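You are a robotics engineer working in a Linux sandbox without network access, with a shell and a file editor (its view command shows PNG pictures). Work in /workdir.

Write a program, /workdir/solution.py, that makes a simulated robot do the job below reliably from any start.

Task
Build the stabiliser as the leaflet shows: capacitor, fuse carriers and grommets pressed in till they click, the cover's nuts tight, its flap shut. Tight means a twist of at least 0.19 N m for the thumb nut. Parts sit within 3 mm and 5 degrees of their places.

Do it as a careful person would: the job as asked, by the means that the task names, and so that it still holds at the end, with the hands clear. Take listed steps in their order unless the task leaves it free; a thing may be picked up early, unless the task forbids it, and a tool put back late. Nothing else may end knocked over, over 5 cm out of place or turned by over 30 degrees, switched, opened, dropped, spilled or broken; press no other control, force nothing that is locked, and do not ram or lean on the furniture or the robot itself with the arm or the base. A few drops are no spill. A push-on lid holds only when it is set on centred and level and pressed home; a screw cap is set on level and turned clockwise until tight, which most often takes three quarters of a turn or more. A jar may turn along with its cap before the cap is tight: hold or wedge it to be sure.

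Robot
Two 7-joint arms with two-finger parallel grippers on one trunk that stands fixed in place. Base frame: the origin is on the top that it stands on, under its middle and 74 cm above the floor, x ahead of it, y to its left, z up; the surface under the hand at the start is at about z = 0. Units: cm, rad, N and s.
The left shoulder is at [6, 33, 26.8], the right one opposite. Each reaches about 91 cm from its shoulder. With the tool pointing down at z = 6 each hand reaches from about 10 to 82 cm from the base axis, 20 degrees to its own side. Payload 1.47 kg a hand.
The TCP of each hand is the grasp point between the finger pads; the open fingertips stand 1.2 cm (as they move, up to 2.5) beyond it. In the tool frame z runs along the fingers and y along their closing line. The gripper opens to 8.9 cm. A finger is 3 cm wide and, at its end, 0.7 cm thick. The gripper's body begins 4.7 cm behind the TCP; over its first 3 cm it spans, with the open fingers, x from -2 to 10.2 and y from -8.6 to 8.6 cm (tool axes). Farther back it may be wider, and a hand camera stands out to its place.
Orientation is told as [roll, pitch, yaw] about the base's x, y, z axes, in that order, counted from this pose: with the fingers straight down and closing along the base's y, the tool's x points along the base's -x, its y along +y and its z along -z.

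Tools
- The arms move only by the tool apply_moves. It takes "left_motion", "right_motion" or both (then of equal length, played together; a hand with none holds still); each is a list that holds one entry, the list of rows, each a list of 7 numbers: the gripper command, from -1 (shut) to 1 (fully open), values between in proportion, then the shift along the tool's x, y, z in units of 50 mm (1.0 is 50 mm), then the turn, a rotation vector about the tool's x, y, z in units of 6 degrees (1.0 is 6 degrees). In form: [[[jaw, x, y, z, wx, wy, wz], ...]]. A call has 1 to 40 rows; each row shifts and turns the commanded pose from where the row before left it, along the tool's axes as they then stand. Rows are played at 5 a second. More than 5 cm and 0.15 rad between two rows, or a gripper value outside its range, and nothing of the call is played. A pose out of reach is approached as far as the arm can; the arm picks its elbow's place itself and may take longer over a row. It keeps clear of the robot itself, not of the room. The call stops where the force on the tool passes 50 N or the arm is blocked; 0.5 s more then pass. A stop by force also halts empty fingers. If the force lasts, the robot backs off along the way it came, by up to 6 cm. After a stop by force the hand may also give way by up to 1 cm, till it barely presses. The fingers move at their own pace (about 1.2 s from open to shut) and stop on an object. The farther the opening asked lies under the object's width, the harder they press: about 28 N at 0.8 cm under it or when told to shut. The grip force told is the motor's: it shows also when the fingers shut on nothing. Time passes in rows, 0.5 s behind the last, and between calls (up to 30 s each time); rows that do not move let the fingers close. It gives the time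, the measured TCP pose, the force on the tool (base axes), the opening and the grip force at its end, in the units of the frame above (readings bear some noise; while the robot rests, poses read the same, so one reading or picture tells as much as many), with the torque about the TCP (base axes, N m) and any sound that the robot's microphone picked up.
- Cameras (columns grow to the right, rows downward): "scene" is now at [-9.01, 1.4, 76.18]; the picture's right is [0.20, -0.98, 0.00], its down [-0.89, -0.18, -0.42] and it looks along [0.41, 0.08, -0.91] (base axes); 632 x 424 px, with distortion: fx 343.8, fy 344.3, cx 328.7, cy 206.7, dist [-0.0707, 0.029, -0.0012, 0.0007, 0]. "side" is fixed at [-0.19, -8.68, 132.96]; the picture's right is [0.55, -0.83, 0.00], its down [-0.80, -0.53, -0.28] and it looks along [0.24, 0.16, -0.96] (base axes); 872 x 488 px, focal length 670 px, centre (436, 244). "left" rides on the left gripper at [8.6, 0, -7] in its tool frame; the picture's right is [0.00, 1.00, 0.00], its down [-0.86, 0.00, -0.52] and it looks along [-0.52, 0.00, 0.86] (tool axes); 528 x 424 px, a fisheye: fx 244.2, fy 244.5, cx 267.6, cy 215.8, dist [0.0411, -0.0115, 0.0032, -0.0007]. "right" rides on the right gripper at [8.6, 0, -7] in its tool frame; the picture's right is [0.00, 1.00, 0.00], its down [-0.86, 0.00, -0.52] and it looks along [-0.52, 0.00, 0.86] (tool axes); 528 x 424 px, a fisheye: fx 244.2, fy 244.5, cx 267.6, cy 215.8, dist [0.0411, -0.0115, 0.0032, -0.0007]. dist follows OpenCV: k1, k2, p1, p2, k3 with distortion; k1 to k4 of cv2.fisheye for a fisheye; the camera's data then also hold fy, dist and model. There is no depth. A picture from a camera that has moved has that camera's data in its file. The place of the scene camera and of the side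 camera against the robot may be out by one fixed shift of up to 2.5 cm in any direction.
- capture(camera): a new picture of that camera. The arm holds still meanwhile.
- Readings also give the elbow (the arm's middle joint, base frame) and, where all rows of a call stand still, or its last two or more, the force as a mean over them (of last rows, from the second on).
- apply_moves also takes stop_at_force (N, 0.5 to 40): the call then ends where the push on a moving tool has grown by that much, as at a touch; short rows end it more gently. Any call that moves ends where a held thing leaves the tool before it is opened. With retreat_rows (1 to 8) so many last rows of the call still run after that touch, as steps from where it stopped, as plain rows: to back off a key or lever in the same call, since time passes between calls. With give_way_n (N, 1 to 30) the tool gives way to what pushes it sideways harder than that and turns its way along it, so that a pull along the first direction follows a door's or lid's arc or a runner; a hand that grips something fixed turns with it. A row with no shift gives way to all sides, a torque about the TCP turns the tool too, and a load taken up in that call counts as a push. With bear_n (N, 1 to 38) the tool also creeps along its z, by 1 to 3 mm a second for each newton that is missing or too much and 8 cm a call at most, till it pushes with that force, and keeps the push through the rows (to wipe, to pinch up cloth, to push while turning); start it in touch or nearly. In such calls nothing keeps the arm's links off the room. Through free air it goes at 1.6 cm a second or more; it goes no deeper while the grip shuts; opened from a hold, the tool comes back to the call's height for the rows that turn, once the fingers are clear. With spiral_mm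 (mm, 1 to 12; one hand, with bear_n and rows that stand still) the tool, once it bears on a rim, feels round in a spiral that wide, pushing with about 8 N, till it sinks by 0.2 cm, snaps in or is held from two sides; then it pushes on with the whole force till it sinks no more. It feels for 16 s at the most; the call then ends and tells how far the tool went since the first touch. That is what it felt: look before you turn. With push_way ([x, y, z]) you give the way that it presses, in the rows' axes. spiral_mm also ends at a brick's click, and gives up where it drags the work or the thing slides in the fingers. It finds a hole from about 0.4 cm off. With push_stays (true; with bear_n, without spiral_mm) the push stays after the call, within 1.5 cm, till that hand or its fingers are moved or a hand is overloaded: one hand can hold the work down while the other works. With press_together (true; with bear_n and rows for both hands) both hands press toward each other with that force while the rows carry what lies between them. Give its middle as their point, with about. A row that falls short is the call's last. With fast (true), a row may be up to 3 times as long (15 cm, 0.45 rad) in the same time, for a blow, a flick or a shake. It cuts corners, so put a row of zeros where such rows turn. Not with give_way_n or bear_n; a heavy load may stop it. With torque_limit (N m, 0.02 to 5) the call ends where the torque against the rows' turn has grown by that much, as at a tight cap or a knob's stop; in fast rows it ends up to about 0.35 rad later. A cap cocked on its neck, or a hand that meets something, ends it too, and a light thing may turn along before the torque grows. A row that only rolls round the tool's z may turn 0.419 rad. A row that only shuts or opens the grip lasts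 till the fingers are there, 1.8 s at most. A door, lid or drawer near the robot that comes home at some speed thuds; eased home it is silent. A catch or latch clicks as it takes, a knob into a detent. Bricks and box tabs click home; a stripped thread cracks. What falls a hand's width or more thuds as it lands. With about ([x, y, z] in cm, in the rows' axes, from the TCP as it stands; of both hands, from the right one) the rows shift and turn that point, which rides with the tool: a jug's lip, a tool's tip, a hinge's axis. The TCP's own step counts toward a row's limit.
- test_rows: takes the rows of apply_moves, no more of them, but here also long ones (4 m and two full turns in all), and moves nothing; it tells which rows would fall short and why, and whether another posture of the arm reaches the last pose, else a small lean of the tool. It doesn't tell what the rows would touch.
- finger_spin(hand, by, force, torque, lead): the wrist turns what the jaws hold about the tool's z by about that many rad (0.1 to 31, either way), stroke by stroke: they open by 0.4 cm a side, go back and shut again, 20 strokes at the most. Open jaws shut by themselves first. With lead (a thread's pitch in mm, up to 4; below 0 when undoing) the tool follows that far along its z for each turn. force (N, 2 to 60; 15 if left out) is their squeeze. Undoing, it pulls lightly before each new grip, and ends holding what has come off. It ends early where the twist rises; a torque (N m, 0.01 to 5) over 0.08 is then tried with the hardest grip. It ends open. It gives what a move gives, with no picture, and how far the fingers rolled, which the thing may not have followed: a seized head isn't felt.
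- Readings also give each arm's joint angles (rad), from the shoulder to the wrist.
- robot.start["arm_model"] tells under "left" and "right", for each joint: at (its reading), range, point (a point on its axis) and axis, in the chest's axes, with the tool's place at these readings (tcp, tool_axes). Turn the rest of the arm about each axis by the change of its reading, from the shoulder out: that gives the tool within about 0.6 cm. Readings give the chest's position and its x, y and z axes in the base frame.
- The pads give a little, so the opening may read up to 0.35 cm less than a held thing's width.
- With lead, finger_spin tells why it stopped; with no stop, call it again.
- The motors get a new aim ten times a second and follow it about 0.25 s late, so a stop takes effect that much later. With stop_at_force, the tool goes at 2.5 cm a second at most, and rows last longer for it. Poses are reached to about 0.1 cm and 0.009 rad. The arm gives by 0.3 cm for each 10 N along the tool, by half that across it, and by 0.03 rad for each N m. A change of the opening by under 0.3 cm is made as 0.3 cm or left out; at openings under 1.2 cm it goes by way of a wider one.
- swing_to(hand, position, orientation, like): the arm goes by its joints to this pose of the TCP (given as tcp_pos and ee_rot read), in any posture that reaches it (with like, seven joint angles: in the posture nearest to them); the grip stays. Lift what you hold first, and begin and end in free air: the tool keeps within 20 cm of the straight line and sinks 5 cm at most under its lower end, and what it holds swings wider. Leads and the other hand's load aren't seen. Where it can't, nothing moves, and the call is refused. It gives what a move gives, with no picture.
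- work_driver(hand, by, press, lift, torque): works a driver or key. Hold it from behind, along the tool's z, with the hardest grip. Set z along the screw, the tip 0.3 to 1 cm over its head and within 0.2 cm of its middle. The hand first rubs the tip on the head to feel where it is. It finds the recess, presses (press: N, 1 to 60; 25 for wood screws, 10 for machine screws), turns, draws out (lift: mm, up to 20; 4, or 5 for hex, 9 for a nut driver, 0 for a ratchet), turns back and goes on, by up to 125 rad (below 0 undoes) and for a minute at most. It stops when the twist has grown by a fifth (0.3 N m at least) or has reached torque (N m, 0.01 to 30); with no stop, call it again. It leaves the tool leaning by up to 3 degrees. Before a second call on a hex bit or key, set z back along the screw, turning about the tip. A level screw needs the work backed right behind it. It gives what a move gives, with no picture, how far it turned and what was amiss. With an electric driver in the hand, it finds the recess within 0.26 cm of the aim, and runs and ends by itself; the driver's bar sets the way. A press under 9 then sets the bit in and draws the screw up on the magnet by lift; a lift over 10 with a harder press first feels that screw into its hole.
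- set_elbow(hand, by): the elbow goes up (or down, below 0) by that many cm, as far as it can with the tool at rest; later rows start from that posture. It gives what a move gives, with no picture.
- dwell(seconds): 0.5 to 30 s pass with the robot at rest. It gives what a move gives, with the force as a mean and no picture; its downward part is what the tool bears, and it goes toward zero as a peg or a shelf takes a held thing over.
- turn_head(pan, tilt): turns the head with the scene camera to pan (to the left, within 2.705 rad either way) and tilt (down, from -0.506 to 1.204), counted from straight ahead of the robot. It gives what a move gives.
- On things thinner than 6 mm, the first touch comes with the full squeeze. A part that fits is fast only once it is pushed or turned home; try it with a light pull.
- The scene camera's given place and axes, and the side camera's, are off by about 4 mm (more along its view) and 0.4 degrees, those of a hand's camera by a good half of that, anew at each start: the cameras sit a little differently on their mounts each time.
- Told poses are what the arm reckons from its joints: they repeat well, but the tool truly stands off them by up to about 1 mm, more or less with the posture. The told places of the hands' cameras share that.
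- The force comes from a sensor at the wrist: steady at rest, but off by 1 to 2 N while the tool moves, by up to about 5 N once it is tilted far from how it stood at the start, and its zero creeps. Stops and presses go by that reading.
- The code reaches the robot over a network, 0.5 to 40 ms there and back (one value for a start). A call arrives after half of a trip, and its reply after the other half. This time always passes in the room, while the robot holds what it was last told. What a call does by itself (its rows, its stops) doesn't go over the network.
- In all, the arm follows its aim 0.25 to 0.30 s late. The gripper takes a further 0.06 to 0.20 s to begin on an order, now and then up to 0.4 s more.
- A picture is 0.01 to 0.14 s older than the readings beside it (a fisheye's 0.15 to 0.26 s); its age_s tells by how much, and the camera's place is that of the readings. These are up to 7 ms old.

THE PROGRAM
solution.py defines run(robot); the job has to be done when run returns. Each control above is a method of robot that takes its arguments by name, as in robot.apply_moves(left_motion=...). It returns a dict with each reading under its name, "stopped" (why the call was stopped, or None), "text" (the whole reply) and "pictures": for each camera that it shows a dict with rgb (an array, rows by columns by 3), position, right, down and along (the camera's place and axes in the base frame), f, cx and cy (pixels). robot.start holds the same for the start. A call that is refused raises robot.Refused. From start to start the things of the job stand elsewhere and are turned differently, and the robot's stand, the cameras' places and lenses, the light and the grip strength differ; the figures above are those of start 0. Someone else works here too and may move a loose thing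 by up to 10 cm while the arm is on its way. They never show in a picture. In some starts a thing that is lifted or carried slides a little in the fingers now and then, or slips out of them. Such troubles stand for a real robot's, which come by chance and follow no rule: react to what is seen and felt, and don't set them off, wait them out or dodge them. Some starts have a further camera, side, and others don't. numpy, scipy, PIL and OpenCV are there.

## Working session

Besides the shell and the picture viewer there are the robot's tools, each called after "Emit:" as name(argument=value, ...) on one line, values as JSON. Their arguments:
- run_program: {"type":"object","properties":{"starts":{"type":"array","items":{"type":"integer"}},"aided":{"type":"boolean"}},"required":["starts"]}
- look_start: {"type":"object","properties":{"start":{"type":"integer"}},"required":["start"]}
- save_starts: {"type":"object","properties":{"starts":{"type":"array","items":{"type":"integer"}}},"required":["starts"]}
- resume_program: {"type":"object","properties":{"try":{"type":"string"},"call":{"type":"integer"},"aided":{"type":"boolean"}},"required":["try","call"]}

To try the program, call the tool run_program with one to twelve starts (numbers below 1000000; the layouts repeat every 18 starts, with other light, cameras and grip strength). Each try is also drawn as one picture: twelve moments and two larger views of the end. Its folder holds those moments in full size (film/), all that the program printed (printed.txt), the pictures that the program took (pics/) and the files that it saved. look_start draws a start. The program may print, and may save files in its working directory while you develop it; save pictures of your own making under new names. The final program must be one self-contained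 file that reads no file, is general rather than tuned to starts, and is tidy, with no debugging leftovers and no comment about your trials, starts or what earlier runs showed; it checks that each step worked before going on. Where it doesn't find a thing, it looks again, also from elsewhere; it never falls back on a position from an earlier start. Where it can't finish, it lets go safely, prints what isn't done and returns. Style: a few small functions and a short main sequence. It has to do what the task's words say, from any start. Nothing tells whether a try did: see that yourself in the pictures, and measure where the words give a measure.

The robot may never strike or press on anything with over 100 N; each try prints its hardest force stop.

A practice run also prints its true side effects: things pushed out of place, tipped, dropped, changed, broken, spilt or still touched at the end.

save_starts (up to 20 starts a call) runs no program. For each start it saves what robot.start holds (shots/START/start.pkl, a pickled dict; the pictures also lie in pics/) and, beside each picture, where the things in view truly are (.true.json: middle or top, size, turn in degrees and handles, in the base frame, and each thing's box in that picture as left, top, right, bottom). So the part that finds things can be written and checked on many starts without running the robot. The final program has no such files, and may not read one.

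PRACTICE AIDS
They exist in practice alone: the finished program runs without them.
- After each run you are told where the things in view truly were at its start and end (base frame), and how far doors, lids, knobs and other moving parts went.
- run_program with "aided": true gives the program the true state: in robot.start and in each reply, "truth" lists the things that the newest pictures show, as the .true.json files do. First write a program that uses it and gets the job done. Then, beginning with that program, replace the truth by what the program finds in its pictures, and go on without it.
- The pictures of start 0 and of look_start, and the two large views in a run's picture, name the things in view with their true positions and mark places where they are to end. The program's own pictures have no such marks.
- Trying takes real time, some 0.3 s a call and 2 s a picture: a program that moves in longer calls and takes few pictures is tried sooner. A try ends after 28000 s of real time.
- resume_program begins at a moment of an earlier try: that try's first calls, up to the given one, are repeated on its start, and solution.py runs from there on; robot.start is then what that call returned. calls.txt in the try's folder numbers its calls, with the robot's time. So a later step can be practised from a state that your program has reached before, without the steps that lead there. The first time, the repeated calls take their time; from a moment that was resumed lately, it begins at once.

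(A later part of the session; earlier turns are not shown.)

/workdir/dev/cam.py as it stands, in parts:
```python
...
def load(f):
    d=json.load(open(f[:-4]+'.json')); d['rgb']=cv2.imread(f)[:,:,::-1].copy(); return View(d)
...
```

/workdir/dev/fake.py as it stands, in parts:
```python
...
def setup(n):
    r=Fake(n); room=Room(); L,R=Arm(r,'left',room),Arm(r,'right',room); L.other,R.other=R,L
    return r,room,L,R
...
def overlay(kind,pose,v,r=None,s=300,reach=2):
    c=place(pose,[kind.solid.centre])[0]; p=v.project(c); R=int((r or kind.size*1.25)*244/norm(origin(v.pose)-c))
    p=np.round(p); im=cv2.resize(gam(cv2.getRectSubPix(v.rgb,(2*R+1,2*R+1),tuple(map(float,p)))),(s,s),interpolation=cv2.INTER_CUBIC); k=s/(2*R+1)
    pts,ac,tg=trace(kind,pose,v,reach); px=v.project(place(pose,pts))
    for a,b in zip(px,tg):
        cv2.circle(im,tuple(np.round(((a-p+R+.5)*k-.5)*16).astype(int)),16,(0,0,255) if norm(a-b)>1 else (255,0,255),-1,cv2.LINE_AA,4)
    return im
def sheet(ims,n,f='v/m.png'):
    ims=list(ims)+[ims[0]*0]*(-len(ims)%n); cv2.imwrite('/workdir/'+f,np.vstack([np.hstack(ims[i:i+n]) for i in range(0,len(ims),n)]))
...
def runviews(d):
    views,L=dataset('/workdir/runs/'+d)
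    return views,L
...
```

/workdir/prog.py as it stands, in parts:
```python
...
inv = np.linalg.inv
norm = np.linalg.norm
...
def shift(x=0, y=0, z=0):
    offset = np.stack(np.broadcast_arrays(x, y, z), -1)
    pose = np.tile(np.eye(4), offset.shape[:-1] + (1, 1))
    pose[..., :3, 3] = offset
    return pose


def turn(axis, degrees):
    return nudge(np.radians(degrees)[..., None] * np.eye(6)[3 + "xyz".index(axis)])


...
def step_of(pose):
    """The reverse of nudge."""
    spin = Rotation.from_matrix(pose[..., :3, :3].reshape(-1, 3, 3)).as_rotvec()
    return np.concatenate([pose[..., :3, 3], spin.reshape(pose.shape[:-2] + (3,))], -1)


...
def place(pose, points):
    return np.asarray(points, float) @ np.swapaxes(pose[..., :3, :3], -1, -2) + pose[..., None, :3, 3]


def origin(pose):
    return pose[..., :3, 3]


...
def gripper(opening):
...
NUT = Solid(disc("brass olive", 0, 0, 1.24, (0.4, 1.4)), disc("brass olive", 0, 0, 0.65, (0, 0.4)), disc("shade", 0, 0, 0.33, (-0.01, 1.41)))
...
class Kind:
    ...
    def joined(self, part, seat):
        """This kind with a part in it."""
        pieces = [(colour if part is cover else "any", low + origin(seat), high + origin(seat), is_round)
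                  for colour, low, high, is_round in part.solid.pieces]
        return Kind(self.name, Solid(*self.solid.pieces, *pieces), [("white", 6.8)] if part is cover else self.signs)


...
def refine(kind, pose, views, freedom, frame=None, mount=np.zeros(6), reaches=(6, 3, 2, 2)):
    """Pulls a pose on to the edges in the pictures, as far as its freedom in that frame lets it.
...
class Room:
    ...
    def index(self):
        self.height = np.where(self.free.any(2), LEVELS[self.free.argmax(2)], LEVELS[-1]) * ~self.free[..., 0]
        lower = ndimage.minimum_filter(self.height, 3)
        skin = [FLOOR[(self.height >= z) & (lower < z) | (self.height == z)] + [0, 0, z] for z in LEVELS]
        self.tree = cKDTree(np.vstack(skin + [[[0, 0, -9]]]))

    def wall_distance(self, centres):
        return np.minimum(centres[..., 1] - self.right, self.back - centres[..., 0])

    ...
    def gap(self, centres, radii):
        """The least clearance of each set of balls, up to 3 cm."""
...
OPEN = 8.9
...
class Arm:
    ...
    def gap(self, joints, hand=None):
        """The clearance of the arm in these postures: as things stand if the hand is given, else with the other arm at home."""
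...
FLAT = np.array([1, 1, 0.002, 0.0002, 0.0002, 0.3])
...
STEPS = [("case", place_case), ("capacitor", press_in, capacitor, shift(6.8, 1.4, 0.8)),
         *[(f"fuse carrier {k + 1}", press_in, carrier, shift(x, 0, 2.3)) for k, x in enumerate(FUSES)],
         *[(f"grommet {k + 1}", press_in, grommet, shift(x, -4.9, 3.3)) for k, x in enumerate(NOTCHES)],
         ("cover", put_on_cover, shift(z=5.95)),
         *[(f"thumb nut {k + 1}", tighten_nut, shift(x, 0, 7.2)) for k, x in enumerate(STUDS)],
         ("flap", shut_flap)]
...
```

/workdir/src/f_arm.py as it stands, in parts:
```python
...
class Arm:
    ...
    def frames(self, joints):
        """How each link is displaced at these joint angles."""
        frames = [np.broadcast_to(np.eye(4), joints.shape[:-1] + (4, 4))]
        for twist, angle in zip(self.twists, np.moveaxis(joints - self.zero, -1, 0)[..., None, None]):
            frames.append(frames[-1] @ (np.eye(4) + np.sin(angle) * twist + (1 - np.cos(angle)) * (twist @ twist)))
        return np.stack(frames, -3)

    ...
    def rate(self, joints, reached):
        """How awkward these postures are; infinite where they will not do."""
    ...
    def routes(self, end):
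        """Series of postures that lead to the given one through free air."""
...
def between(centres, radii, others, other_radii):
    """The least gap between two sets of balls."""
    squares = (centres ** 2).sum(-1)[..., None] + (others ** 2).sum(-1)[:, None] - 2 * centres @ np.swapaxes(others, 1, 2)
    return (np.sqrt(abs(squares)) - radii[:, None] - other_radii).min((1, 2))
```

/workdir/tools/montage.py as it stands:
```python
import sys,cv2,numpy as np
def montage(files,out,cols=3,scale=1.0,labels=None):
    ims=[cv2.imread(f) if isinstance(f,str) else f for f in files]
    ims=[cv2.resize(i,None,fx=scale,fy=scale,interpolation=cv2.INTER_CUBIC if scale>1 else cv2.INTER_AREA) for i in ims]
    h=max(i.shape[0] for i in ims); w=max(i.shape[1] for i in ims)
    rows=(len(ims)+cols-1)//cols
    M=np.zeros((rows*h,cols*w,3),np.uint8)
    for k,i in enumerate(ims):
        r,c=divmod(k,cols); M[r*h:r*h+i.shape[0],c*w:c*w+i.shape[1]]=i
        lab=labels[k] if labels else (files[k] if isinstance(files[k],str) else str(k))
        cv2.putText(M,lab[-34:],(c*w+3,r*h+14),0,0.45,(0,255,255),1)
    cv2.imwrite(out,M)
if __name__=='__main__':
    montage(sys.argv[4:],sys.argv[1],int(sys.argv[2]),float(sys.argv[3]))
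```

```bash
cd /workdir; cat >> dev/fake.py <<'E'
def full(n):
    kind=case
    seats=[(a[0] if len(a)==2 else cover if nm=='cover' else nut,a[-1]) for nm,_,*a in STEPS if a]
    for k,s in seats[:n]: kind=kind.joined(k,s)
    return kind
def unitkind(v):
    return next(k for k in FULL if len(k.solid.pieces)>=v.joined)
FULL=[full(n) for n in range(9)]
def truepose(v,name='stabiliser case'):
    t=[t for t in v.truth if t['name']==name][0]; return shift(*t['centre'][:2])@turn('z',t['yaw'])
def rel(a,b):
    d=step_of(inv(a)@b); return np.r_[d[:3],np.degrees(d[3:])]
E
cat > /tmp/t.py <<'E'
from fake import *
views,L=runviews('020_start1')
vs=[v for v in views if v.caller=='check_hold' and v.held[0]=='thumb nut' and v.n>360]
T=shift(25.05,11.92)@turn('z',56.3); ims=[]
for v in vs[:3]+vs[8:9]:
    k=unitkind(v); print(v.n,v.side,len(k.solid.pieces),v.joined)
    for re in((9,6,3,2,2),(2,2,2),(3,3,3)):
        p,sh,_=refine(k,T,[v],FLAT,reaches=re); print('  ',re,rel(T,p)[[0,1,5]],round(sh,2))
v=vs[0]; k=unitkind(v)
sheet([overlay(k,T,v,13,750,3),overlay(k,T,v,13,750,2)],2)
E
tools/py /tmp/t.py
```

```text
361 right 84 84
   (9, 6, 3, 2, 2) [-0.32  0.14  0.58] 0.78
   (2, 2, 2) [-0.18  0.14  0.6 ] 0.64
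   (3, 3, 3) [-0.3   0.13  0.52] 0.66
367 right 84 84
   (9, 6, 3, 2, 2) [ 0.09 -0.01  0.49] 0.84
   (2, 2, 2) [ 0.09 -0.01  0.49] 0.84
   (3, 3, 3) [ 0.1  -0.03  0.38] 0.75
373 right 84 84
   (9, 6, 3, 2, 2) [0.1  0.   0.54] 0.83
   (2, 2, 2) [0.1  0.   0.55] 0.83
   (3, 3, 3) [ 0.11 -0.02  0.41] 0.74
410 right 84 84
   (9, 6, 3, 2, 2) [0.02 0.03 0.78] 0.78
   (2, 2, 2) [0.02 0.02 0.78] 0.77
   (3, 3, 3) [0.01 0.03 0.79] 0.79
```

View /workdir/v/m.png

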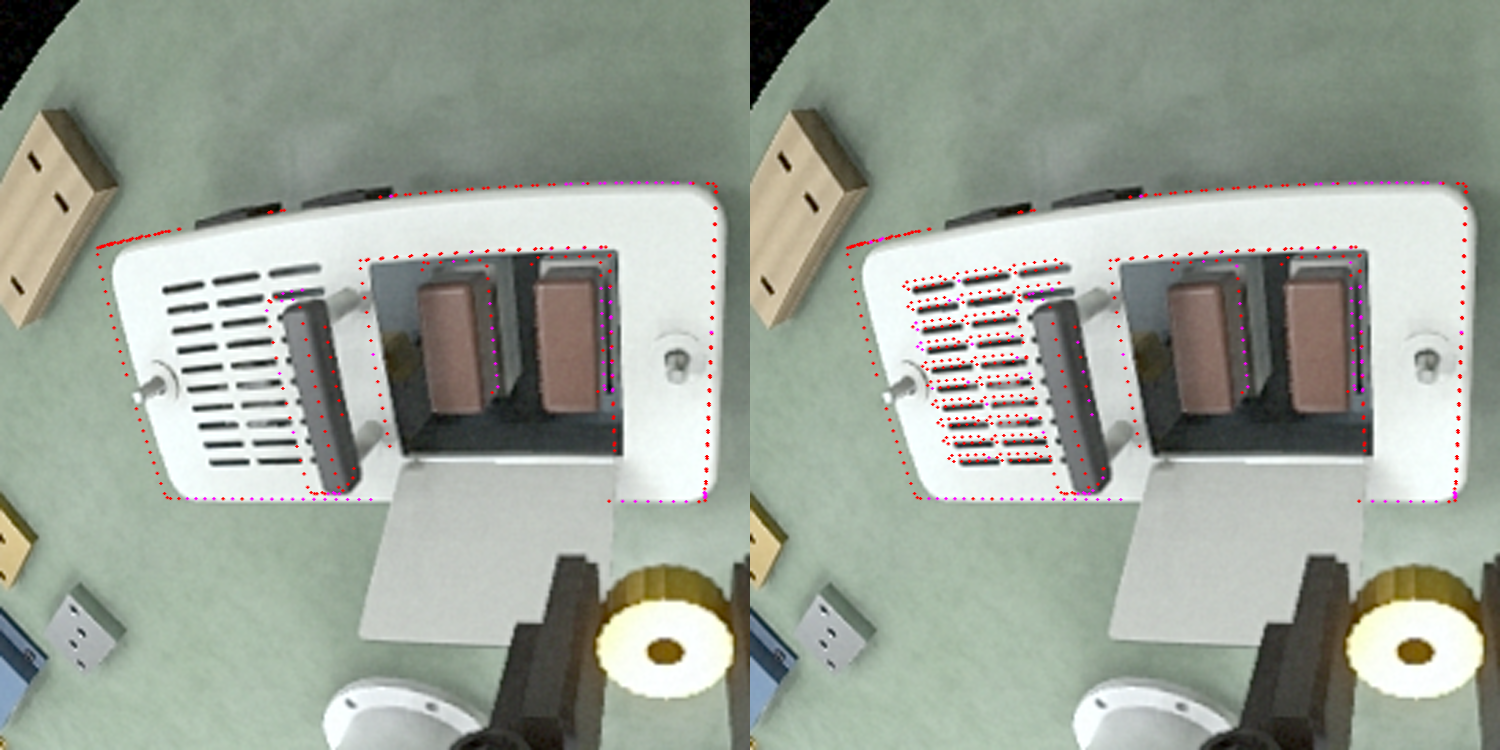

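```bash
cd /workdir; cat > /tmp/t.py <<'E'
from fake import *
views,L=runviews('020_start1')
r,room,A,B=setup(1); eye={a.side:a.eye for a in (A,B)}
for v in views[:30]+[v for v in views if 355<v.n<380]:
    print(v.n,v.side,v.caller,rel(v.tool@eye[v.side],v.told).round(3))
E
tools/py /tmp/t.py; grep -E "^#(35[89]|36[0-7]) " runs/020_start1/log.txt | cut -c1-200; sed -n '360,362p' runs/020_start1/calls.txt | cut -c1-200; cat $(ls runs/020_start1/pics/*.json | sed -n 60p) | cut -c1-600
```

```text
8 right look [ 0.01 -0.04 -0.01  0.06 -0.03 -0.03]
11 right look [-0.04 -0.03  0.   -0.03 -0.12 -0.02]
14 right look [-0.04 -0.04 -0.03 -0.   -0.11 -0.01]
16 right look [-0.05 -0.01 -0.01  0.02 -0.1  -0.03]
18 right look [-0.06 -0.01 -0.01 -0.02  0.   -0.04]
21 left look [ 0.04 -0.04 -0.02  0.   -0.12 -0.09]
23 left look [-0.01 -0.03 -0.05  0.03 -0.07 -0.07]
25 left look [ 0.03  0.   -0.    0.07  0.01 -0.04]
28 right look [ 0.01  0.01  0.01 -0.05 -0.08  0.  ]
30 right look [-0.01 -0.04 -0.02  0.04 -0.01 -0.07]
32 right look [-0.02 -0.01  0.01 -0.04 -0.08  0.01]
34 right look [ 0.01 -0.05 -0.02  0.08 -0.12 -0.11]
36 right look [ 0.   -0.01 -0.01  0.   -0.04  0.01]
38 right pick [ 0.01 -0.02 -0.04  0.08 -0.06 -0.09]
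44 right check_hold [ 0.01 -0.02 -0.01 -0.02 -0.08 -0.06]
51 right look [-0.03  0.01  0.01 -0.07 -0.03 -0.06]
53 right look [-0.04 -0.05 -0.    0.01 -0.03 -0.05]
57 left pick [-0.01 -0.01 -0.    0.02  0.02 -0.03]
64 left check_hold [-0.02 -0.02 -0.05  0.03 -0.04 -0.01]
70 left look [-0.03 -0.03 -0.03 -0.03 -0.08 -0.08]
73 left look [ 0.04 -0.01 -0.01  0.03 -0.03 -0.02]
76 left pick [ 0.05  0.07 -0.01  0.1  -0.06 -0.07]
85 left check_hold [-0.02 -0.01 -0.05 -0.   -0.04  0.03]
91 left check_hold [-0.03 -0.05 -0.06 -0.01 -0.03 -0.01]
97 left check_hold [-0.04 -0.   -0.04 -0.03 -0.05  0.01]
103 left check_hold [-0.02 -0.02 -0.08 -0.   -0.02 -0.04]
109 left check_hold [-0.05 -0.04 -0.02 -0.01 -0.03  0.01]
115 left check_hold [-0.03 -0.06 -0.03 -0.07  0.05  0.03]
121 left check_hold [-0.04 -0.03 -0.04 -0.03 -0.03 -0.01]
128 left look [-0.04 -0.07 -0.05 -0.05 -0.   -0.04]
361 right check_hold [-0.02 -0.02 -0.05  0.02 -0.16 -0.07]
367 right check_hold [-0.04 -0.02 -0.   -0.03 -0.1   0.02]
373 right check_hold [-0.05 -0.03  0.04  0.   -0.01 -0.04]
379 right check_hold [-0.05 -0.01 -0.01 -0.   -0.06 -0.01]
#358 apply r t=693.7 p=[41.12, 8.52, 2.8] F=[0.2, 0.0, 0.1] w=2.49    
#359 apply r t=695.7 p=[41.15, 8.52, 9.8] F=[0.1, 0.1, -0.5] w=2.49    
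#360 swing r t=697.1 p=[18.14, 4.89, 19.0] F=[0.1, -0.2, -0.3] w=2.49 dq=0.02 q=[ 1.28 -0.19 -0.02  2.36 -0.    0.98  1.84]   
#361 capture right (752s)
#362 apply r t=698.2 p=[19.66, 3.58, 18.98] F=[0.0, 0.1, -0.8] w=2.49    
#363 apply r t=701.1 p=[19.64, 3.62, 14.0] F=[-0.1, 0.0, -0.6] w=2.49  {'stop_at_force': 8}  
#364 apply r t=705.3 p=[19.58, 3.71, 11.01] F=[0.2, -0.4, 0.2] w=2.49  {'stop_at_force': 4} STOP stopped in row 18 (right hand): the force on the tool changed by as mu 
#365 apply r t=707.4 p=[19.57, 3.54, 19.02] F=[-0.1, 0.0, -0.7] w=2.49    
#366 apply r t=708.3 p=[18.12, 4.95, 18.93] F=[-0.4, -0.2, -0.6] w=2.49    
#367 capture right (761s)
360 709.4 s apply_moves
361 712.3 s apply_moves
362 716.6 s apply_moves
{"position": [42.06, 42.79, 17.77], "right": [0.8678, -0.4969, 0.0008], "down": [-0.4823, -0.8427, -0.2393], "along": [0.1196, 0.2072, -0.9709], "f": 244.2, "cx": 267.6, "cy": 215.8, "fy": 244.5, "dist": [0.0411, -0.0115, 0.0032, -0.0007], "model": "fisheye", "age_s": 0.199}
```

```bash
cd /workdir; awk '/^#7[3-9][0-9]|^#[89][0-9][0-9]/{f=1} f' runs/020_start1/log.txt | grep -E "thumb nut|finge|torque_limit|OFFER|TROUBLE|STEP" | grep -v "n=[13]" | head -60 | cut -c1-420 | sed -E 's/moved=.*truth/truth/'
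```

```text
  match [0.2s] thumb nut n=2 c=[40.74  0.23  0.71] up=[0. 0. 1.] q=0.57 s=[133, 120, 101]
  match [0.4s] thumb nut n=2 c=[40.64  0.26  0.89] up=[0.04 0.09 0.99] q=0.56 s=[133, 131, 101] raised
  refine [0.0s] thumb nut c=[40.81  0.29  0.71] yaw=142.8 up=[-0.  0.  1.] share=0.42 truth [40.6, 0.3, 0.7] yaw -6.0 tilt 0
  refine [0.0s] thumb nut c=[40.46  0.12  0.71] yaw=-135.4 up=[ 0.  0. -1.] share=0.45 truth [40.6, 0.3, 0.7] yaw -6.0 tilt 0
  refine [0.0s] thumb nut c=[40.6   0.32  0.71] yaw=-141.3 up=[ 0.  0. -1.] share=0.42 truth [40.6, 0.3, 0.7] yaw -6.0 tilt 0
  refine [0.0s] thumb nut c=[40.98 -0.18  8.25] yaw=-180.0 up=[ 0.   -0.95 -0.32] share=0.40 truth [41.0, 0.0, 8.4] yaw -10.0 tilt 79
  match [0.2s] thumb nut n=2 c=[41.11  8.09  0.71] up=[0. 0. 1.] q=0.69 s=[169, 157, 116]
  match [0.4s] thumb nut n=2 c=[41.12  8.06  0.78] up=[-0.04  0.02  1.  ] q=0.69 s=[167, 165, 115] raised
  refine [0.0s] thumb nut c=[41.14  8.1   0.71] yaw=49.1 up=[ 0. -0.  1.] share=0.84 truth [41.2, 8.1, 0.7] yaw -172.0 tilt 0
  refine [0.0s] thumb nut c=[41.07  8.1   0.71] yaw=-143.4 up=[ 0.  0. -1.] share=0.47 truth [41.2, 8.1, 0.7] yaw -172.0 tilt 0
  refine [0.0s] thumb nut c=[41.12  8.1   0.71] yaw=51.3 up=[ 0. -0.  1.] share=0.76 truth [41.2, 8.1, 0.7] yaw -172.0 tilt 0
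  refine [0.0s] thumb nut c=[21.47  2.69 16.91] yaw=56.7 up=[-0.    0.05  1.  ] share=0.85 truth [21.4, 2.8, 16.9] yaw -168.0 tilt 0
  OFFER short 0.88
  refine [0.0s] thumb nut c=[21.5   2.71 16.93] yaw=56.7 up=[-0.    0.05  1.  ] share=0.83 truth [21.4, 2.8, 16.9] yaw -168.0 tilt 0
  OFFER short 0.87
  refine [0.0s] thumb nut c=[21.5   2.73 16.91] yaw=56.5 up=[-0.    0.03  1.  ] share=0.86 truth [21.4, 2.8, 16.9] yaw -168.0 tilt 0
  OFFER short 0.92
  refine [0.0s] thumb nut c=[21.51  2.69 16.8 ] yaw=57.0 up=[0.   0.03 1.  ] share=0.85 truth [21.4, 2.8, 16.8] yaw -168.0 tilt 1
  OFFER short 0.87
  refine [0.0s] thumb nut c=[21.54  2.56 16.85] yaw=56.4 up=[-0.    0.04  1.  ] share=0.83 truth [21.4, 2.7, 16.9] yaw -168.0 tilt 0
  OFFER short 0.96
  refine [0.0s] thumb nut c=[21.41  2.6  16.87] yaw=56.7 up=[-0.    0.05  1.  ] share=0.84 truth [21.3, 2.7, 16.9] yaw -168.0 tilt 0
  OFFER short 0.44
#797 finge r t=1584.7 p=[19.64, 3.97, 10.11] F=[-0.4, 0.0, -0.4] w=3.72  {'by': 31, 'force': 15, 'torque': 0.3, 'lead': 1}  [[-0.02, -0.01, -0.01], 0.0, ['fingers rolled: 19.722', 'strokes: 7']]
#799 apply r t=1590.5 p=[19.64, 3.98, 10.1] F=[-0.2, -0.1, 0.0] w=2.4  {'torque_limit': 0.22}  [[-0.02, 0.01, 0.0], 27.9, ["right joints allow a turn about the tool's z of: [0.0, -5.934]"]]
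#800 finge r t=1651.9 p=[19.63, 3.94, 9.9] F=[-0.3, 0.0, -0.4] w=3.76  {'by': 31, 'force': 15, 'torque': 0.3, 'lead': 1}  [[-0.01, -0.01, -0.02], 0.0, ['fingers rolled: 15.359', 'strokes: 6']]
#802 apply r t=1657.8 p=[19.63, 3.94, 9.89] F=[-0.2, -0.2, 0.0] w=2.4  {'torque_limit': 0.22}  [[-0.02, 0.03, -0.03], 28.1, ["right joints allow a turn about the tool's z of: [0.175, -5.934]"]]
#803 finge r t=1681.9 p=[19.66, 3.97, 9.83] F=[-0.3, 0.2, -0.2] w=3.67  {'by': 31, 'force': 15, 'torque': 0.3, 'lead': 1} STOP the twist at the wrist rose to the torque asked for [[-0.05, -0.01, -0.01], 0.0, ['fingers rolled: 2.234', 'strokes: 3', 'stopped: the twist at the wrist rose to the torque asked for']]
#805 apply r t=1684.5 p=[19.65, 3.96, 9.83] F=[-0.5, 0.1, -0.3] w=2.44  {'torque_limit': 0.22} STOP stopped in row 3 (right hand): the torque grew by the amount asked; th [[0.01, -0.02, -0.08], 27.7, ["right joints allow a turn about the tool's z of: [1.745, -4.363]", 'stopped in row 3 (right hand): the torque grew by the amount asked; the commanded pose is now the measured one']]
== STEP tighten_nut  call 807 cpu 164
  match [0.2s] thumb nut n=2 c=[34.47 47.74  0.71] up=[-0.  0. -1.] q=0.26 s=[78, 75, 55]
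  match [0.4s] thumb nut n=2 c=[35.19 49.06  2.42] up=[-0.01 -0.22 -0.97] q=0.35 s=[106, 100, 73] raised
  refine [0.0s] thumb nut c=[35.52 49.11  3.4 ] yaw=-107.5 up=[-0.04 -0.4  -0.92] share=0.22 truth [19.6, 3.9, 7.6] yaw 165.0 tilt 0
  refine [0.0s] thumb nut c=[35.09 49.3   1.67] yaw=112.4 up=[-0.11 -0.15  0.98] share=0.20 truth [19.6, 3.9, 7.6] yaw 165.0 tilt 0
  TROUBLE Trouble no thumb nut is to be seen < ['find', 'fetch', 'tighten_nut']
  match [0.2s] thumb nut n=2 c=[41.21  0.23  1.24] up=[-1.  0.  0.] q=0.55 s=[94, 37, 31]
  match [0.4s] thumb nut n=2 c=[41.23  0.48  1.33] up=[-1.   -0.05  0.04] q=0.48 s=[85, 41, 37] raised
  refine [0.0s] thumb nut c=[41.18  0.28  1.24] yaw=-67.0 up=[-1. -0. -0.] share=0.57 truth [41.0, 0.2, 1.3] yaw 0.0 tilt 90
  refine [0.0s] thumb nut c=[41.11  0.28  1.24] yaw=-86.5 up=[-1. -0. -0.] share=0.62 truth [41.0, 0.2, 1.3] yaw 0.0 tilt 90
  refine [0.0s] thumb nut c=[41.1   3.96  7.97] yaw=89.7 up=[-0.43 -0.    0.9 ] share=0.88 truth [41.0, 4.0, 8.2] yaw -42.0 tilt 25
  match [0.2s] thumb nut n=2 c=[40.98  3.58  0.71] up=[0. 0. 1.] q=0.65 s=[153, 144, 110]
  match [0.4s] thumb nut n=2 c=[40.96  3.57  0.72] up=[-0.  0.  1.] q=0.64 s=[151, 149, 107] raised
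  refine [0.0s] thumb nut c=[40.95  3.57  0.71] yaw=17.4 up=[ 0. -0.  1.] share=0.83 truth [40.9, 3.6, 0.7] yaw -44.0 tilt 0
  refine [0.0s] thumb nut c=[40.98  3.46  0.71] yaw=171.7 up=[ 0. -0. -1.] share=0.50 truth [40.9, 3.6, 0.7] yaw -44.0 tilt 0
  refine [0.1s] thumb nut c=[40.96  3.58  0.71] yaw=16.7 up=[ 0. -0.  1.] share=0.84 truth [40.9, 3.6, 0.7] yaw -44.0 tilt 0
  TROUBLE Trouble the part slipped out of the fingers < ['take', 'line', 'pick']
  match [0.2s] thumb nut n=2 c=[41.16  4.61  0.71] up=[0. 0. 1.] q=0.58 s=[134, 123, 91]
  match [0.3s] thumb nut n=2 c=[41.12  4.66  0.76] up=[ 0.02 -0.    1.  ] q=0.58 s=[135, 131, 90] raised
  refine [0.0s] thumb nut c=[41.03  4.64  0.71] yaw=-3.6 up=[ 0. -0.  1.] share=0.60 truth [41.1, 4.6, 0.7] yaw -44.0 tilt 0
  refine [0.0s] thumb nut c=[40.98  4.55  0.71] yaw=-131.7 up=[ 0.  0. -1.] share=0.44 truth [41.1, 4.6, 0.7] yaw -44.0 tilt 0
  refine [0.0s] thumb nut c=[41.1   4.64  0.71] yaw=0.6 up=[ 0. -0.  1.] share=0.60 truth [41.1, 4.6, 0.7] yaw -44.0 tilt 0
  refine [0.0s] thumb nut c=[30.18 17.81 16.89] yaw=26.7 up=[0.03 0.05 1.  ] share=0.83 truth [30.2, 17.9, 16.8] yaw -18.0 tilt 1
  OFFER short 0.94
  refine [0.0s] thumb nut c=[30.17 17.73 16.76] yaw=26.5 up=[0.02 0.05 1.  ] share=0.83 truth [30.2, 17.8, 16.7] yaw -18.0 tilt 1
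  OFFER short 0.36
#911 finge r t=1957.0 p=[30.35, 19.98, 10.11] F=[-1.0, 0.1, -0.1] w=3.76  {'by': 31, 'force': 15, 'torque': 0.3, 'lead': 1}  [[-0.03, -0.09, 0.0], 0.2, ['fingers rolled: 19.199', 'strokes: 7']]
#913 apply r t=1962.9 p=[30.36, 19.98, 10.11] F=[-0.3, -0.2, -0.1] w=2.4  {'torque_limit': 0.22}  [[0.09, 0.16, 0.0], 28.1, ["right joints allow a turn about the tool's z of: [0.175, -6.283]"]]
#914 finge r t=2024.7 p=[30.38, 19.98, 9.91] F=[-0.5, 0.0, -0.1] w=3.76  {'by': 31, 'force': 15, 'torque': 0.3, 'lead': 1}  [[0.0, -0.02, -0.01], 0.0, ['fingers rolled: 15.533', 'strokes: 6']]
#916 apply r t=2030.6 p=[30.38, 19.98, 9.91] F=[0.1, -0.4, -0.3] w=2.4  {'torque_limit': 0.22}  [[0.1, 0.15, 0.0], 28.2, ["right joints allow a turn about the tool's z of: [0.0, -6.283]"]]
#917 finge r t=2089.6 p=[30.38, 20.01, 9.93] F=[-0.6, 0.0, 0.1] w=3.72  {'by': 31, 'force': 15, 'torque': 0.3, 'lead': 1}  [[-0.01, -0.04, -0.01], 0.0, ['fingers rolled: 5.707', 'strokes: 6']]
```

```bash
cd /workdir
grep -E "^#9(1[5-9]|2[0-3]) " runs/020_start1/log.txt | cut -c1-400; grep -h "w=[0-9.]* *$" runs/020_start*/log.txt | head -0; cat > /tmp/t.py <<'E'
from fake import *
import time
for f in sorted(glob.glob('/workdir/runs/020*/noway*.pkl')):
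    a,goal,j=pickle.load(open(f,'rb')); a.room.index()
    hand=a.hand(); g=a.gap(np.array([a.joints,j]),hand)
    t=time.time(); n=len(list(itertools.islice(a.routes(j),3)))
    tool=a.frames(np.array([a.joints,j]))[:,7]@a.tool
    print(f[18:-4],a.side[0],a.held and a.held.kind.name,'home' if goal is None else '',g,origin(tool).round(0).tolist(),a.joints.round(1),j.round(1),n)
E
tools/py /tmp/t.py
```

```text
#915 apply r t=2026.4 p=[30.37, 19.98, 9.91] F=[-0.6, 0.1, -0.1] w=2.4    
#916 apply r t=2030.6 p=[30.38, 19.98, 9.91] F=[0.1, -0.4, -0.3] w=2.4  {'torque_limit': 0.22}  [[0.1, 0.15, 0.0], 28.2, ["right joints allow a turn about the tool's z of: [0.0, -6.283]"]]
#917 finge r t=2089.6 p=[30.38, 20.01, 9.93] F=[-0.6, 0.0, 0.1] w=3.72  {'by': 31, 'force': 15, 'torque': 0.3, 'lead': 1}  [[-0.01, -0.04, -0.01], 0.0, ['fingers rolled: 5.707', 'strokes: 6']]
#918 apply r t=2091.3 p=[30.38, 20.01, 9.93] F=[-0.9, -0.1, 0.3] w=2.53    
#919 apply r t=2096.6 p=[30.36, 20.0, 9.95] F=[-0.9, -0.5, 0.3] w=2.44  {'torque_limit': 0.22}  [[-0.04, 0.02, 0.15], 28.1, ["right joints allow a turn about the tool's z of: [2.793, -3.84]"]]
#920 apply r t=2097.9 p=[30.36, 20.0, 9.94] F=[-0.9, 0.0, 0.0] w=3.43    
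#921 apply r t=2099.9 p=[30.39, 19.89, 19.02] F=[-0.8, 0.2, 0.1] w=3.43    
#922 swing r t=2103.0 p=[44.38, -13.9, 50.27] F=[-0.6, 0.4, -0.8] w=3.43 dq=0.02 q=[ 0.55  0.07 -0.22  1.14  0.2   2.   -0.61]   
#923 swing r t=2105.9 p=[26.0, -32.9, 50.0] F=[-0.6, -0.1, -0.4] w=3.43 dq=0.04 q=[-0.51 -0.73  0.2   1.81  0.15  2.05 -1.86]   
start1/noway10_4 l None  [3. 3.] [[41.0, 39.0, 35.0], [42.0, 30.0, 34.0]] [-0.9 -0.5  0.5  2.1  0.2  1.5  2.7] [ 0.2 -0.2  0.1  1.9 -0.3  1.7  2.4] 3
start1/noway11_4 r None home [3. 3.] [[46.0, 5.0, 35.0], [26.0, -33.0, 50.0]] [ 0.7  0.3  0.1  1.3 -0.   1.5 -2.4] [-0.5 -0.7  0.2  1.8  0.1  2.  -1.8] 0
start1/noway12_4 l None  [3.   2.38] [[41.0, 39.0, 35.0], [40.0, 29.0, 34.0]] [-0.9 -0.5  0.5  2.1  0.2  1.5  2.7] [ 0.3 -0.4  0.1  2.1 -0.3  1.6  2. ] 3
start1/noway1_4 r None home [3. 3.] [[46.0, 5.0, 35.0], [26.0, -33.0, 50.0]] [ 0.7  0.3  0.1  1.3 -0.   1.5 -2.4] [-0.5 -0.7  0.2  1.8  0.1  2.  -1.8] 0
start1/noway2_4 l None  [ 3.   -0.18] [[41.0, 39.0, 35.0], [25.0, 6.0, 34.0]] [-0.9 -0.5  0.5  2.1  0.2  1.5  2.7] [ 1.1 -0.3  0.1  2.  -0.3  1.7  2.2] 0
start1/noway3_4 r None home [3. 3.] [[46.0, 5.0, 35.0], [26.0, -33.0, 50.0]] [ 0.7  0.3  0.1  1.3 -0.   1.5 -2.4] [-0.5 -0.7  0.2  1.8  0.1  2.  -1.8] 0
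start1/noway4_4 l None  [3. 3.] [[41.0, 39.0, 35.0], [24.0, 8.0, 34.0]] [-0.9 -0.5  0.5  2.1  0.2  1.5  2.7] [ 1.2 -0.6  0.1  2.3 -0.4  1.5  1.8] 3
start1/noway5_4 r None home [3. 3.] [[46.0, 5.0, 35.0], [26.0, -33.0, 50.0]] [ 0.7  0.3  0.1  1.3 -0.   1.5 -2.4] [-0.5 -0.7  0.2  1.8  0.1  2.  -1.8] 0
start1/noway6_4 l None  [3. 3.] [[41.0, 39.0, 35.0], [23.0, 10.0, 34.0]] [-0.9 -0.5  0.5  2.1  0.2  1.5  2.7] [ 1.2 -0.8  0.1  2.5 -0.3  1.4  1.2] 3
start1/noway7_4 r None home [3. 3.] [[46.0, 5.0, 35.0], [26.0, -33.0, 50.0]] [ 0.7  0.3  0.1  1.3 -0.   1.5 -2.4] [-0.5 -0.7  0.2  1.8  0.1  2.  -1.8] 0
start1/noway8_4 l None  [ 3.   -6.97] [[41.0, 39.0, 35.0], [28.0, 5.0, 34.0]] [-0.9 -0.5  0.5  2.1  0.2  1.5  2.7] [ 0.4 -0.2  0.6  1.8 -0.1  1.8  2.5] 0
start1/noway9_4 r None home [3. 3.] [[46.0, 5.0, 35.0], [26.0, -33.0, 50.0]] [ 0.7  0.3  0.1  1.3 -0.   1.5 -2.4] [-0.5 -0.7  0.2  1.8  0.1  2.  -1.8] 0
start2/noway10_172 l None  [ 3.  -7.3] [[34.0, 33.0, 50.0], [38.0, 16.0, 22.0]] [ 0.  -0.5 -0.   1.7 -0.   1.9 -2.3] [ 0.1  0.   0.1  2.1  0.4  1.6 -2.5] 0
start2/noway11_172 r None home [0.58 3.  ] [[40.0, 22.0, 16.0], [34.0, -33.0, 50.0]] [ 1.   0.7  0.   1.3 -0.   1.2 -0. ] [-0.  -0.5 -0.   1.7 -0.   1.9 -2.4] 0
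start2/noway12_172 l None  [ 3.   -8.55] [[34.0, 33.0, 50.0], [31.0, 14.0, 24.0]] [ 0.  -0.5 -0.   1.7 -0.   1.9 -2.3] [ 0.3 -0.6  0.   2.5  0.4  1.3 -1.9] 0
start2/noway1_27 r None  [3.   2.98] [[31.0, -38.0, 24.0], [1.0, -16.0, 22.0]] [ 0.1 -0.6 -0.   2.5 -0.3  1.5  2.3] [ 2.5 -0.7 -0.   2.7 -0.4  1.7  2.5] 0
start2/noway2_165 r None  [3. 3.] [[31.0, -38.0, 24.0], [1.0, -16.0, 22.0]] [ 0.1 -0.6 -0.   2.5 -0.3  1.5  2.3] [ 2.5 -0.7 -0.   2.7 -0.4  1.7  2.5] 0
start2/noway3_171 r None home [2.91 3.  ] [[40.0, 22.0, 11.0], [34.0, -33.0, 50.0]] [ 1.   0.7  0.   1.4 -0.   1.1 -0. ] [-0.  -0.5 -0.   1.7 -0.   1.9 -2.4] 0
start2/noway4_171 l None  [ 3.   -6.32] [[34.0, 33.0, 50.0], [41.0, 24.0, 10.0]] [ 0.  -0.5 -0.   1.7 -0.   1.9 -2.3] [ 0.  -0.   0.1  2.5  0.4  0.9  0.8] 0
start2/noway5_171 r None home [2.91 3.  ] [[40.0, 22.0, 11.0], [34.0, -33.0, 50.0]] [ 1.   0.7  0.   1.4 -0.   1.1 -0. ] [-0.  -0.5 -0.   1.7 -0.   1.9 -2.4] 0
start2/noway6_171 l None  [ 3.   -6.32] [[34.0, 33.0, 50.0], [41.0, 24.0, 10.0]] [ 0.  -0.5 -0.   1.7 -0.   1.9 -2.3] [ 0.  -0.   0.1  2.5  0.4  0.9 -2.3] 0
start2/noway7_172 r None home [0.58 3.  ] [[40.0, 22.0, 16.0], [34.0, -33.0, 50.0]] [ 1.   0.7  0.   1.3 -0.   1.2 -0. ] [-0.  -0.5 -0.   1.7 -0.   1.9 -2.4] 0
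start2/noway8_172 l None  [ 3.   -8.43] [[34.0, 33.0, 50.0], [32.0, 13.0, 24.0]] [ 0.  -0.5 -0.   1.7 -0.   1.9 -2.3] [ 0.4 -0.3  0.1  2.3  0.3  1.4 -2.3] 0
start2/noway9_172 r None home [0.58 3.  ] [[40.0, 22.0, 16.0], [34.0, -33.0, 50.0]] [ 1.   0.7  0.   1.3 -0.   1.2 -0. ] [-0.  -0.5 -0.   1.7 -0.   1.9 -2.4] 0
start3/noway10_138 l None  [3.   2.52] [[26.0, 33.0, 50.0], [2.0, 18.0, 8.0]] [ 0.1 -0.7 -0.   1.8 -0.   2.  -2.3] [ 1.  -0.4  1.3  2.7  0.1  1.2  2.6] 0
start3/noway11_138 l None  [3.   2.92] [[26.0, 33.0, 50.0], [-0.0, 16.0, 13.0]] [ 0.1 -0.7 -0.   1.8 -0.   2.  -2.3] [ 1.1 -0.5  1.2  2.6  0.1  1.4  2.5] 0
start3/noway12_138 l None  [3. 3.] [[26.0, 33.0, 50.0], [-2.0, 22.0, 13.0]] [ 0.1 -0.7 -0.   1.8 -0.   2.  -2.3] [ 2.1 -0.5  0.6  2.8 -0.1  1.4  2.6] 0
start3/noway1_108 l None  [3. 3.] [[26.0, 33.0, 50.0], [0.0, 22.0, 8.0]] [ 0.  -0.7 -0.   1.8 -0.   2.  -2.3] [ 2.6 -0.3  0.1  2.9 -0.3  1.3  2.9] 0
start3/noway2_108 l None  [3.   2.46] [[26.0, 33.0, 50.0], [2.0, 17.0, 8.0]] [ 0.  -0.7 -0.   1.8 -0.   2.  -2.3] [ 1.  -0.4  1.3  2.7  0.1  1.2  2.6] 0
start3/noway3_108 l None  [3.   2.85] [[26.0, 33.0, 50.0], [-0.0, 16.0, 13.0]] [ 0.  -0.7 -0.   1.8 -0.   2.  -2.3] [ 1.1 -0.5  1.2  2.6  0.1  1.4  2.5] 0
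start3/noway4_108 l None  [3. 3.] [[26.0, 33.0, 50.0], [-2.0, 22.0, 13.0]] [ 0.  -0.7 -0.   1.8 -0.   2.  -2.3] [ 2.1 -0.5  0.6  2.8 -0.1  1.4  2.6] 0
start3/noway5_108 l None  [3. 3.] [[26.0, 33.0, 50.0], [-4.0, 22.0, 20.0]] [ 0.  -0.7 -0.   1.8 -0.   2.  -2.3] [ 2.1 -0.6  0.6  2.6 -0.1  1.7  2.6] 0
start3/noway6_108 l None  [3. 3.] [[26.0, 33.0, 50.0], [-3.0, 15.0, 20.0]] [ 0.  -0.7 -0.   1.8 -0.   2.  -2.3] [ 1.1 -0.6  1.1  2.5  0.   1.7  2.5] 0
start3/noway7_108 l None  [3. 3.] [[26.0, 33.0, 50.0], [3.0, 18.0, 10.0]] [ 0.  -0.7 -0.   1.8 -0.   2.  -2.3] [ 2.2 -0.5 -0.   2.9 -0.3  1.2  2.8] 0
start3/noway8_108 l None  [3. 3.] [[26.0, 33.0, 50.0], [3.0, 18.0, 15.0]] [ 0.  -0.7 -0.   1.8 -0.   2.  -2.3] [ 2.1 -0.6  0.1  2.8 -0.2  1.5  2.7] 0
start3/noway9_138 l None  [3. 3.] [[26.0, 33.0, 50.0], [0.0, 22.0, 8.0]] [ 0.1 -0.7 -0.   1.8 -0.   2.  -2.3] [ 2.6 -0.3  0.1  2.9 -0.3  1.3  2.9] 0
start7/noway1_155 r None  [3. 3.] [[31.0, -38.0, 24.0], [1.0, -16.0, 22.0]] [ 0.1 -0.6 -0.   2.5 -0.3  1.5  2.3] [ 2.5 -0.7 -0.   2.7 -0.4  1.7  2.5] 0
start7/noway2_261 r None  [3. 3.] [[31.0, -38.0, 24.0], [1.0, -16.0, 22.0]] [ 0.1 -0.6 -0.   2.5 -0.3  1.5  2.3] [ 2.5 -0.7 -0.   2.7 -0.4  1.7  2.5] 0
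start9/noway10_286 r None  [3. 3.] [[30.0, -38.0, 24.0], [1.0, -16.0, 22.0]] [ 0.1 -0.6 -0.   2.6 -0.3  1.5  2.3] [ 2.5 -0.7 -0.   2.7 -0.4  1.7  2.5] 0
start9/noway1_27 r None  [3. 3.] [[30.0, -38.0, 24.0], [1.0, -16.0, 22.0]] [ 0.1 -0.6 -0.   2.6 -0.3  1.5  2.3] [ 2.5 -0.7 -0.   2.7 -0.4  1.7  2.5] 0
start9/noway2_89 r None  [3. 3.] [[31.0, -38.0, 24.0], [1.0, -16.0, 22.0]] [ 0.1 -0.6 -0.   2.5 -0.3  1.5  2.3] [ 2.5 -0.7 -0.   2.7 -0.4  1.7  2.5] 0
start9/noway3_132 r None  [2.57 1.65] [[40.0, -45.0, 12.0], [45.0, 35.0, 14.0]] [-0.4 -0.2  0.   2.6  0.   0.8  2.3] [ 1.1  0.9  0.1  1.3 -1.   0.5  1.3] 0
start9/noway4_132 r None  [2.57 3.  ] [[40.0, -45.0, 12.0], [50.0, 33.0, 8.0]] [-0.4 -0.2  0.   2.6  0.   0.8  2.3] [ 1.3  1.  -0.4  1.3  1.2  0.2 -0.9] 0
start9/noway5_132 r None  [2.57 3.  ] [[40.0, -45.0, 12.0], [43.0, 34.0, 20.0]] [-0.4 -0.2  0.   2.6  0.   0.8  2.3] [ 1.2  0.7 -0.   1.4 -0.9  0.5  1.2] 0
start9/noway6_178 r None  [3. 3.] [[31.0, -38.0, 24.0], [1.0, -16.0, 22.0]] [ 0.1 -0.6 -0.   2.5 -0.3  1.5  2.3] [ 2.5 -0.7 -0.   2.7 -0.4  1.7  2.5] 0
start9/noway7_205 r None  [3. 3.] [[30.0, -38.0, 24.0], [1.0, -16.0, 22.0]] [ 0.1 -0.6 -0.   2.6 -0.3  1.5  2.3] [ 2.5 -0.7 -0.   2.7 -0.4  1.7  2.5] 0
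start9/noway8_232 r None  [3. 3.] [[30.0, -38.0, 24.0], [1.0, -16.0, 22.0]] [ 0.1 -0.6 -0.   2.6 -0.3  1.5  2.3] [ 2.5 -0.7 -0.   2.7 -0.4  1.7  2.5] 0
start9/noway9_259 r None  [3. 3.] [[30.0, -38.0, 24.0], [1.0, -16.0, 22.0]] [ 0.1 -0.6 -0.   2.5 -0.3  1.5  2.3] [ 2.5 -0.7 -0.   2.7 -0.4  1.7  2.5] 0
```

```bash
cd /workdir; cat >> dev/fake.py <<'E'
def parts(self,joints,hand=None):
    balls = self.hand() if hand is None else hand
    body, tips = self.body(joints), place(self.frames(joints)[:, 7] @ self.tool, balls[:, :3])
    centres, radii = np.concatenate([body, tips], 1), np.r_[self.radii, balls[:, 3]]
    outer, inner = np.r_[self.link >= 6, np.ones(len(balls), bool)], self.link <= 2
    other, palm = self.other, gripper(OPEN).balls(3); posture=other.joints
    theirs = np.vstack([other.body(posture), place(other.frames(posture)[7] @ other.tool, palm[:, :3])])
    return dict(room=self.room.gap(body[:, ~inner], self.radii[~inner]),wall=(self.room.wall_distance(body) - self.radii).min(1),other=between(centres, radii, theirs[None], np.r_[other.radii, palm[:, 3]] + 1),
                self=between(centres[:, outer], radii[outer], body[:, inner], self.radii[inner]),hand=self.room.gap(tips, balls[:, 3]))
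def noway(pat):
    a,goal,j=pickle.load(open(glob.glob('/workdir/runs/'+pat)[0],'rb')); a.room.index(); return a,goal,j
E
cat > /tmp/t.py <<'E'
from fake import *
for f in ('020_start1/noway1_*','020_start2/noway3_*','020_start3/noway1_*','020_start3/noway2_*','020_start9/noway1_*','020_start9/noway3_*'):
    a,goal,j=noway(f); path=np.linspace(a.joints,j,11); print(f,a.room.right)
    for k,v in parts(a,path).items():
        if v.min()<2.5: print('  ',k,v.round(1))
    track=origin(a.frames(path)[:,7]@a.tool); print('   off',norm(track-np.linspace(track[0],track[-1],11),axis=1).round(0),'rate',a.rate(path,True).round(1))
print(a.limits)
E
tools/py /tmp/t.py; grep -h " dq=" runs/020*/log.txt | sed -E 's/.*dq=([0-9.]+) q=(\[[^]]*\]).*/\1 \2/' | sort -rn | head -12; grep -h REFUSED runs/020*/log.txt | cut -c1-260
```

```text
020_start1/noway1_* -45.49999999999997
   room [ 3.   3.   3.   1.4 -0.  -0.7 -0.6  0.3  1.9  2.8  3. ]
   wall [ 5.5  5.5  3.5  1.4 -0.  -0.7 -0.6  0.3  1.9  2.8  3.2]
   off [ 0.  4.  7.  9. 11. 11. 10.  9.  7.  4.  0.] rate [0.  0.  0.  0.7 inf inf inf 1.2 0.5 0.2 0.1]
020_start2/noway3_* -59.09999999999993
   hand [ 2.9  0.6 -1.1 -0.5  1.4  3.   3.   3.   3.   3.   3. ]
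   off [ 0.  5.  9. 13. 14. 15. 14. 12.  9.  5.  0.] rate [0. 0. 0. 0. 0. 0. 0. 0. 0. 0. 0.]
020_start3/noway1_* -49.099999999999966
   room [ 3.   3.   3.   3.   3.   2.5 -5.  -6.8 -0.1  3.   3. ]
   hand [ 3.   3.   3.   3.   3.   3.  -0.5 -1.4  2.3  3.   3. ]
   off [ 0.  6. 11. 14. 16. 17. 16. 14. 10.  5.  0.] rate [0.  0.  0.  0.  0.  0.2 inf inf inf 0.5 1. ]
020_start3/noway2_* -49.099999999999966
   room [ 3.   3.   3.   3.   3.   0.6 -5.  -8.4 -7.1 -2.6  2.5]
   hand [ 3.   3.   3.   3.   3.   3.   2.1 -2.7 -3.4  0.1  3. ]
   off [ 0.  6. 11. 14. 16. 17. 16. 13. 10.  5.  0.] rate [0.  0.  0.1 0.2 0.2 1.2 inf inf inf inf 1. ]
020_start9/noway1_* -56.29999999999993
   room [ 3.   3.   2.9  1.6  1.1  1.3 -1.7 -3.3 -0.9  3.   3. ]
   wall [7.4 4.9 2.9 1.6 1.1 1.3 2.4 3.1 3.8 5.1 6.5]
   hand [3.  3.  3.  3.  3.  3.  3.  2.8 2.5 2.  3. ]
   off [ 0.  4.  7.  9. 10. 11. 10.  9.  6.  3.  0.] rate [0.1 0.1 0.1 0.6 0.8 0.7 inf inf inf 0.1 0.2]
020_start9/noway3_* -59.09999999999993
   room [ 3.   3.   3.   3.   3.  -1.5 -2.3 -0.3  3.   3.   3. ]
   hand [ 2.6  2.1  3.   3.   2.4 -3.8 -3.6 -2.4 -1.1  2.7  1.6]
   off [ 0.  7. 13. 18. 21. 22. 21. 19. 14.  8.  0.] rate [0.  0.  0.  0.1 0.1 inf inf inf 0.1 0.2 0.2]
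[[-3.05  3.05]
 [-2.02  2.06]
 [-3.05  3.05]
 [-0.05  3.16]
 [-3.05  3.05]
 [-1.66  3.11]
 [-3.05  3.05]]
0.40 [ 0.11 -0.06 -0.35  0.8  -0.03  2.38  2.09]
0.39 [ 1.47  0.02 -0.19  2.42 -0.23  1.64  2.95]
0.24 [ 0.69  0.01  0.35  2.27  0.    0.86 -0.96]
0.23 [ 0.32  0.01 -0.03  2.46 -1.15  0.86  2.21]
0.21 [ 0.79 -0.02 -0.01  2.69 -1.25  1.04  2.59]
0.20 [ 0.55  0.03  0.2   2.43 -0.02  0.68 -2.45]
0.16 [ 1.19  0.1   0.16  2.24 -0.03  0.8  -0.08]
0.16 [ 1.18  0.07  0.16  2.28 -0.02  0.8  -0.21]
0.15 [-0.13 -0.04 -0.14  0.79 -0.01  2.39  2.08]
0.14 [-0.04 -0.06  0.05  2.77 -1.59  0.66  2.5 ]
0.13 [-0.12 -0.11 -0.19  2.12  0.25  1.45 -2.47]
0.13 [-0.12 -0.11 -0.19  2.11  0.25  1.45 -2.46]
#214 swing_to REFUSED it found no way there; nothing moved {'position': array([28.23, 16.88, 15.44]), 'like': array([ 1.48, -0.36, -0.6 ,  2.54, -0.46,  1.31,  0.02])}
#215 swing_to REFUSED it found no way there; nothing moved {'position': array([28.28, 16.72, 15.47]), 'like': array([ 1.48, -0.36, -0.6 ,  2.54, -0.46,  1.31,  0.02])}
#216 swing_to REFUSED it found no way there; nothing moved {'position': array([28.36, 17.11, 15.52]), 'like': array([ 1.47, -0.36, -0.6 ,  2.54, -0.46,  1.32,  0.02])}
#217 swing_to REFUSED it found no way there; nothing moved {'position': array([27.9 , 16.57, 15.37]), 'like': array([ 1.49, -0.36, -0.6 ,  2.55, -0.46,  1.31,  0.02])}
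#218 swing_to REFUSED it found no way there; nothing moved {'position': array([28.4 , 17.23, 15.42]), 'like': array([ 1.47, -0.36, -0.61,  2.54, -0.46,  1.32,  0.03])}
#219 swing_to REFUSED it found no way there; nothing moved {'position': array([27.97, 16.61, 15.29]), 'like': array([ 1.48, -0.36, -0.6 ,  2.55, -0.45,  1.3 ,  0.04])}
#221 swing_to REFUSED it found no way there; nothing moved {'position': array([39.33,  6.33, 15.06]), 'like': array([ 1.25,  0.12, -0.23,  2.26, -0.82,  1.15,  2.3 ])}
#222 swing_to REFUSED it found no way there; nothing moved {'position': array([39.33,  6.33, 10.06]), 'like': array([ 1.24,  0.23, -0.23,  2.28, -0.85,  1.05,  2.39])}
#709 swing_to REFUSED it found no way there; nothing moved {'position': array([ 26.  , -32.99,  50.  ]), 'like': array([-0.47, -0.73,  0.19,  1.81,  0.14,  2.05, -1.84])}
#72 swing_to REFUSED it found no way there; nothing moved {'position': array([24.62, -5.93, 15.29]), 'like': array([ 0.49, -0.23,  0.12,  2.56,  0.67,  1.14,  0.84])}
#278 swing_to REFUSED it found no way there; nothing moved {'position': array([31.49,  1.75, 15.29]), 'like': array([ 1.08,  0.42, -0.05,  1.71, -0.16,  1.6 , -0.28])}
```

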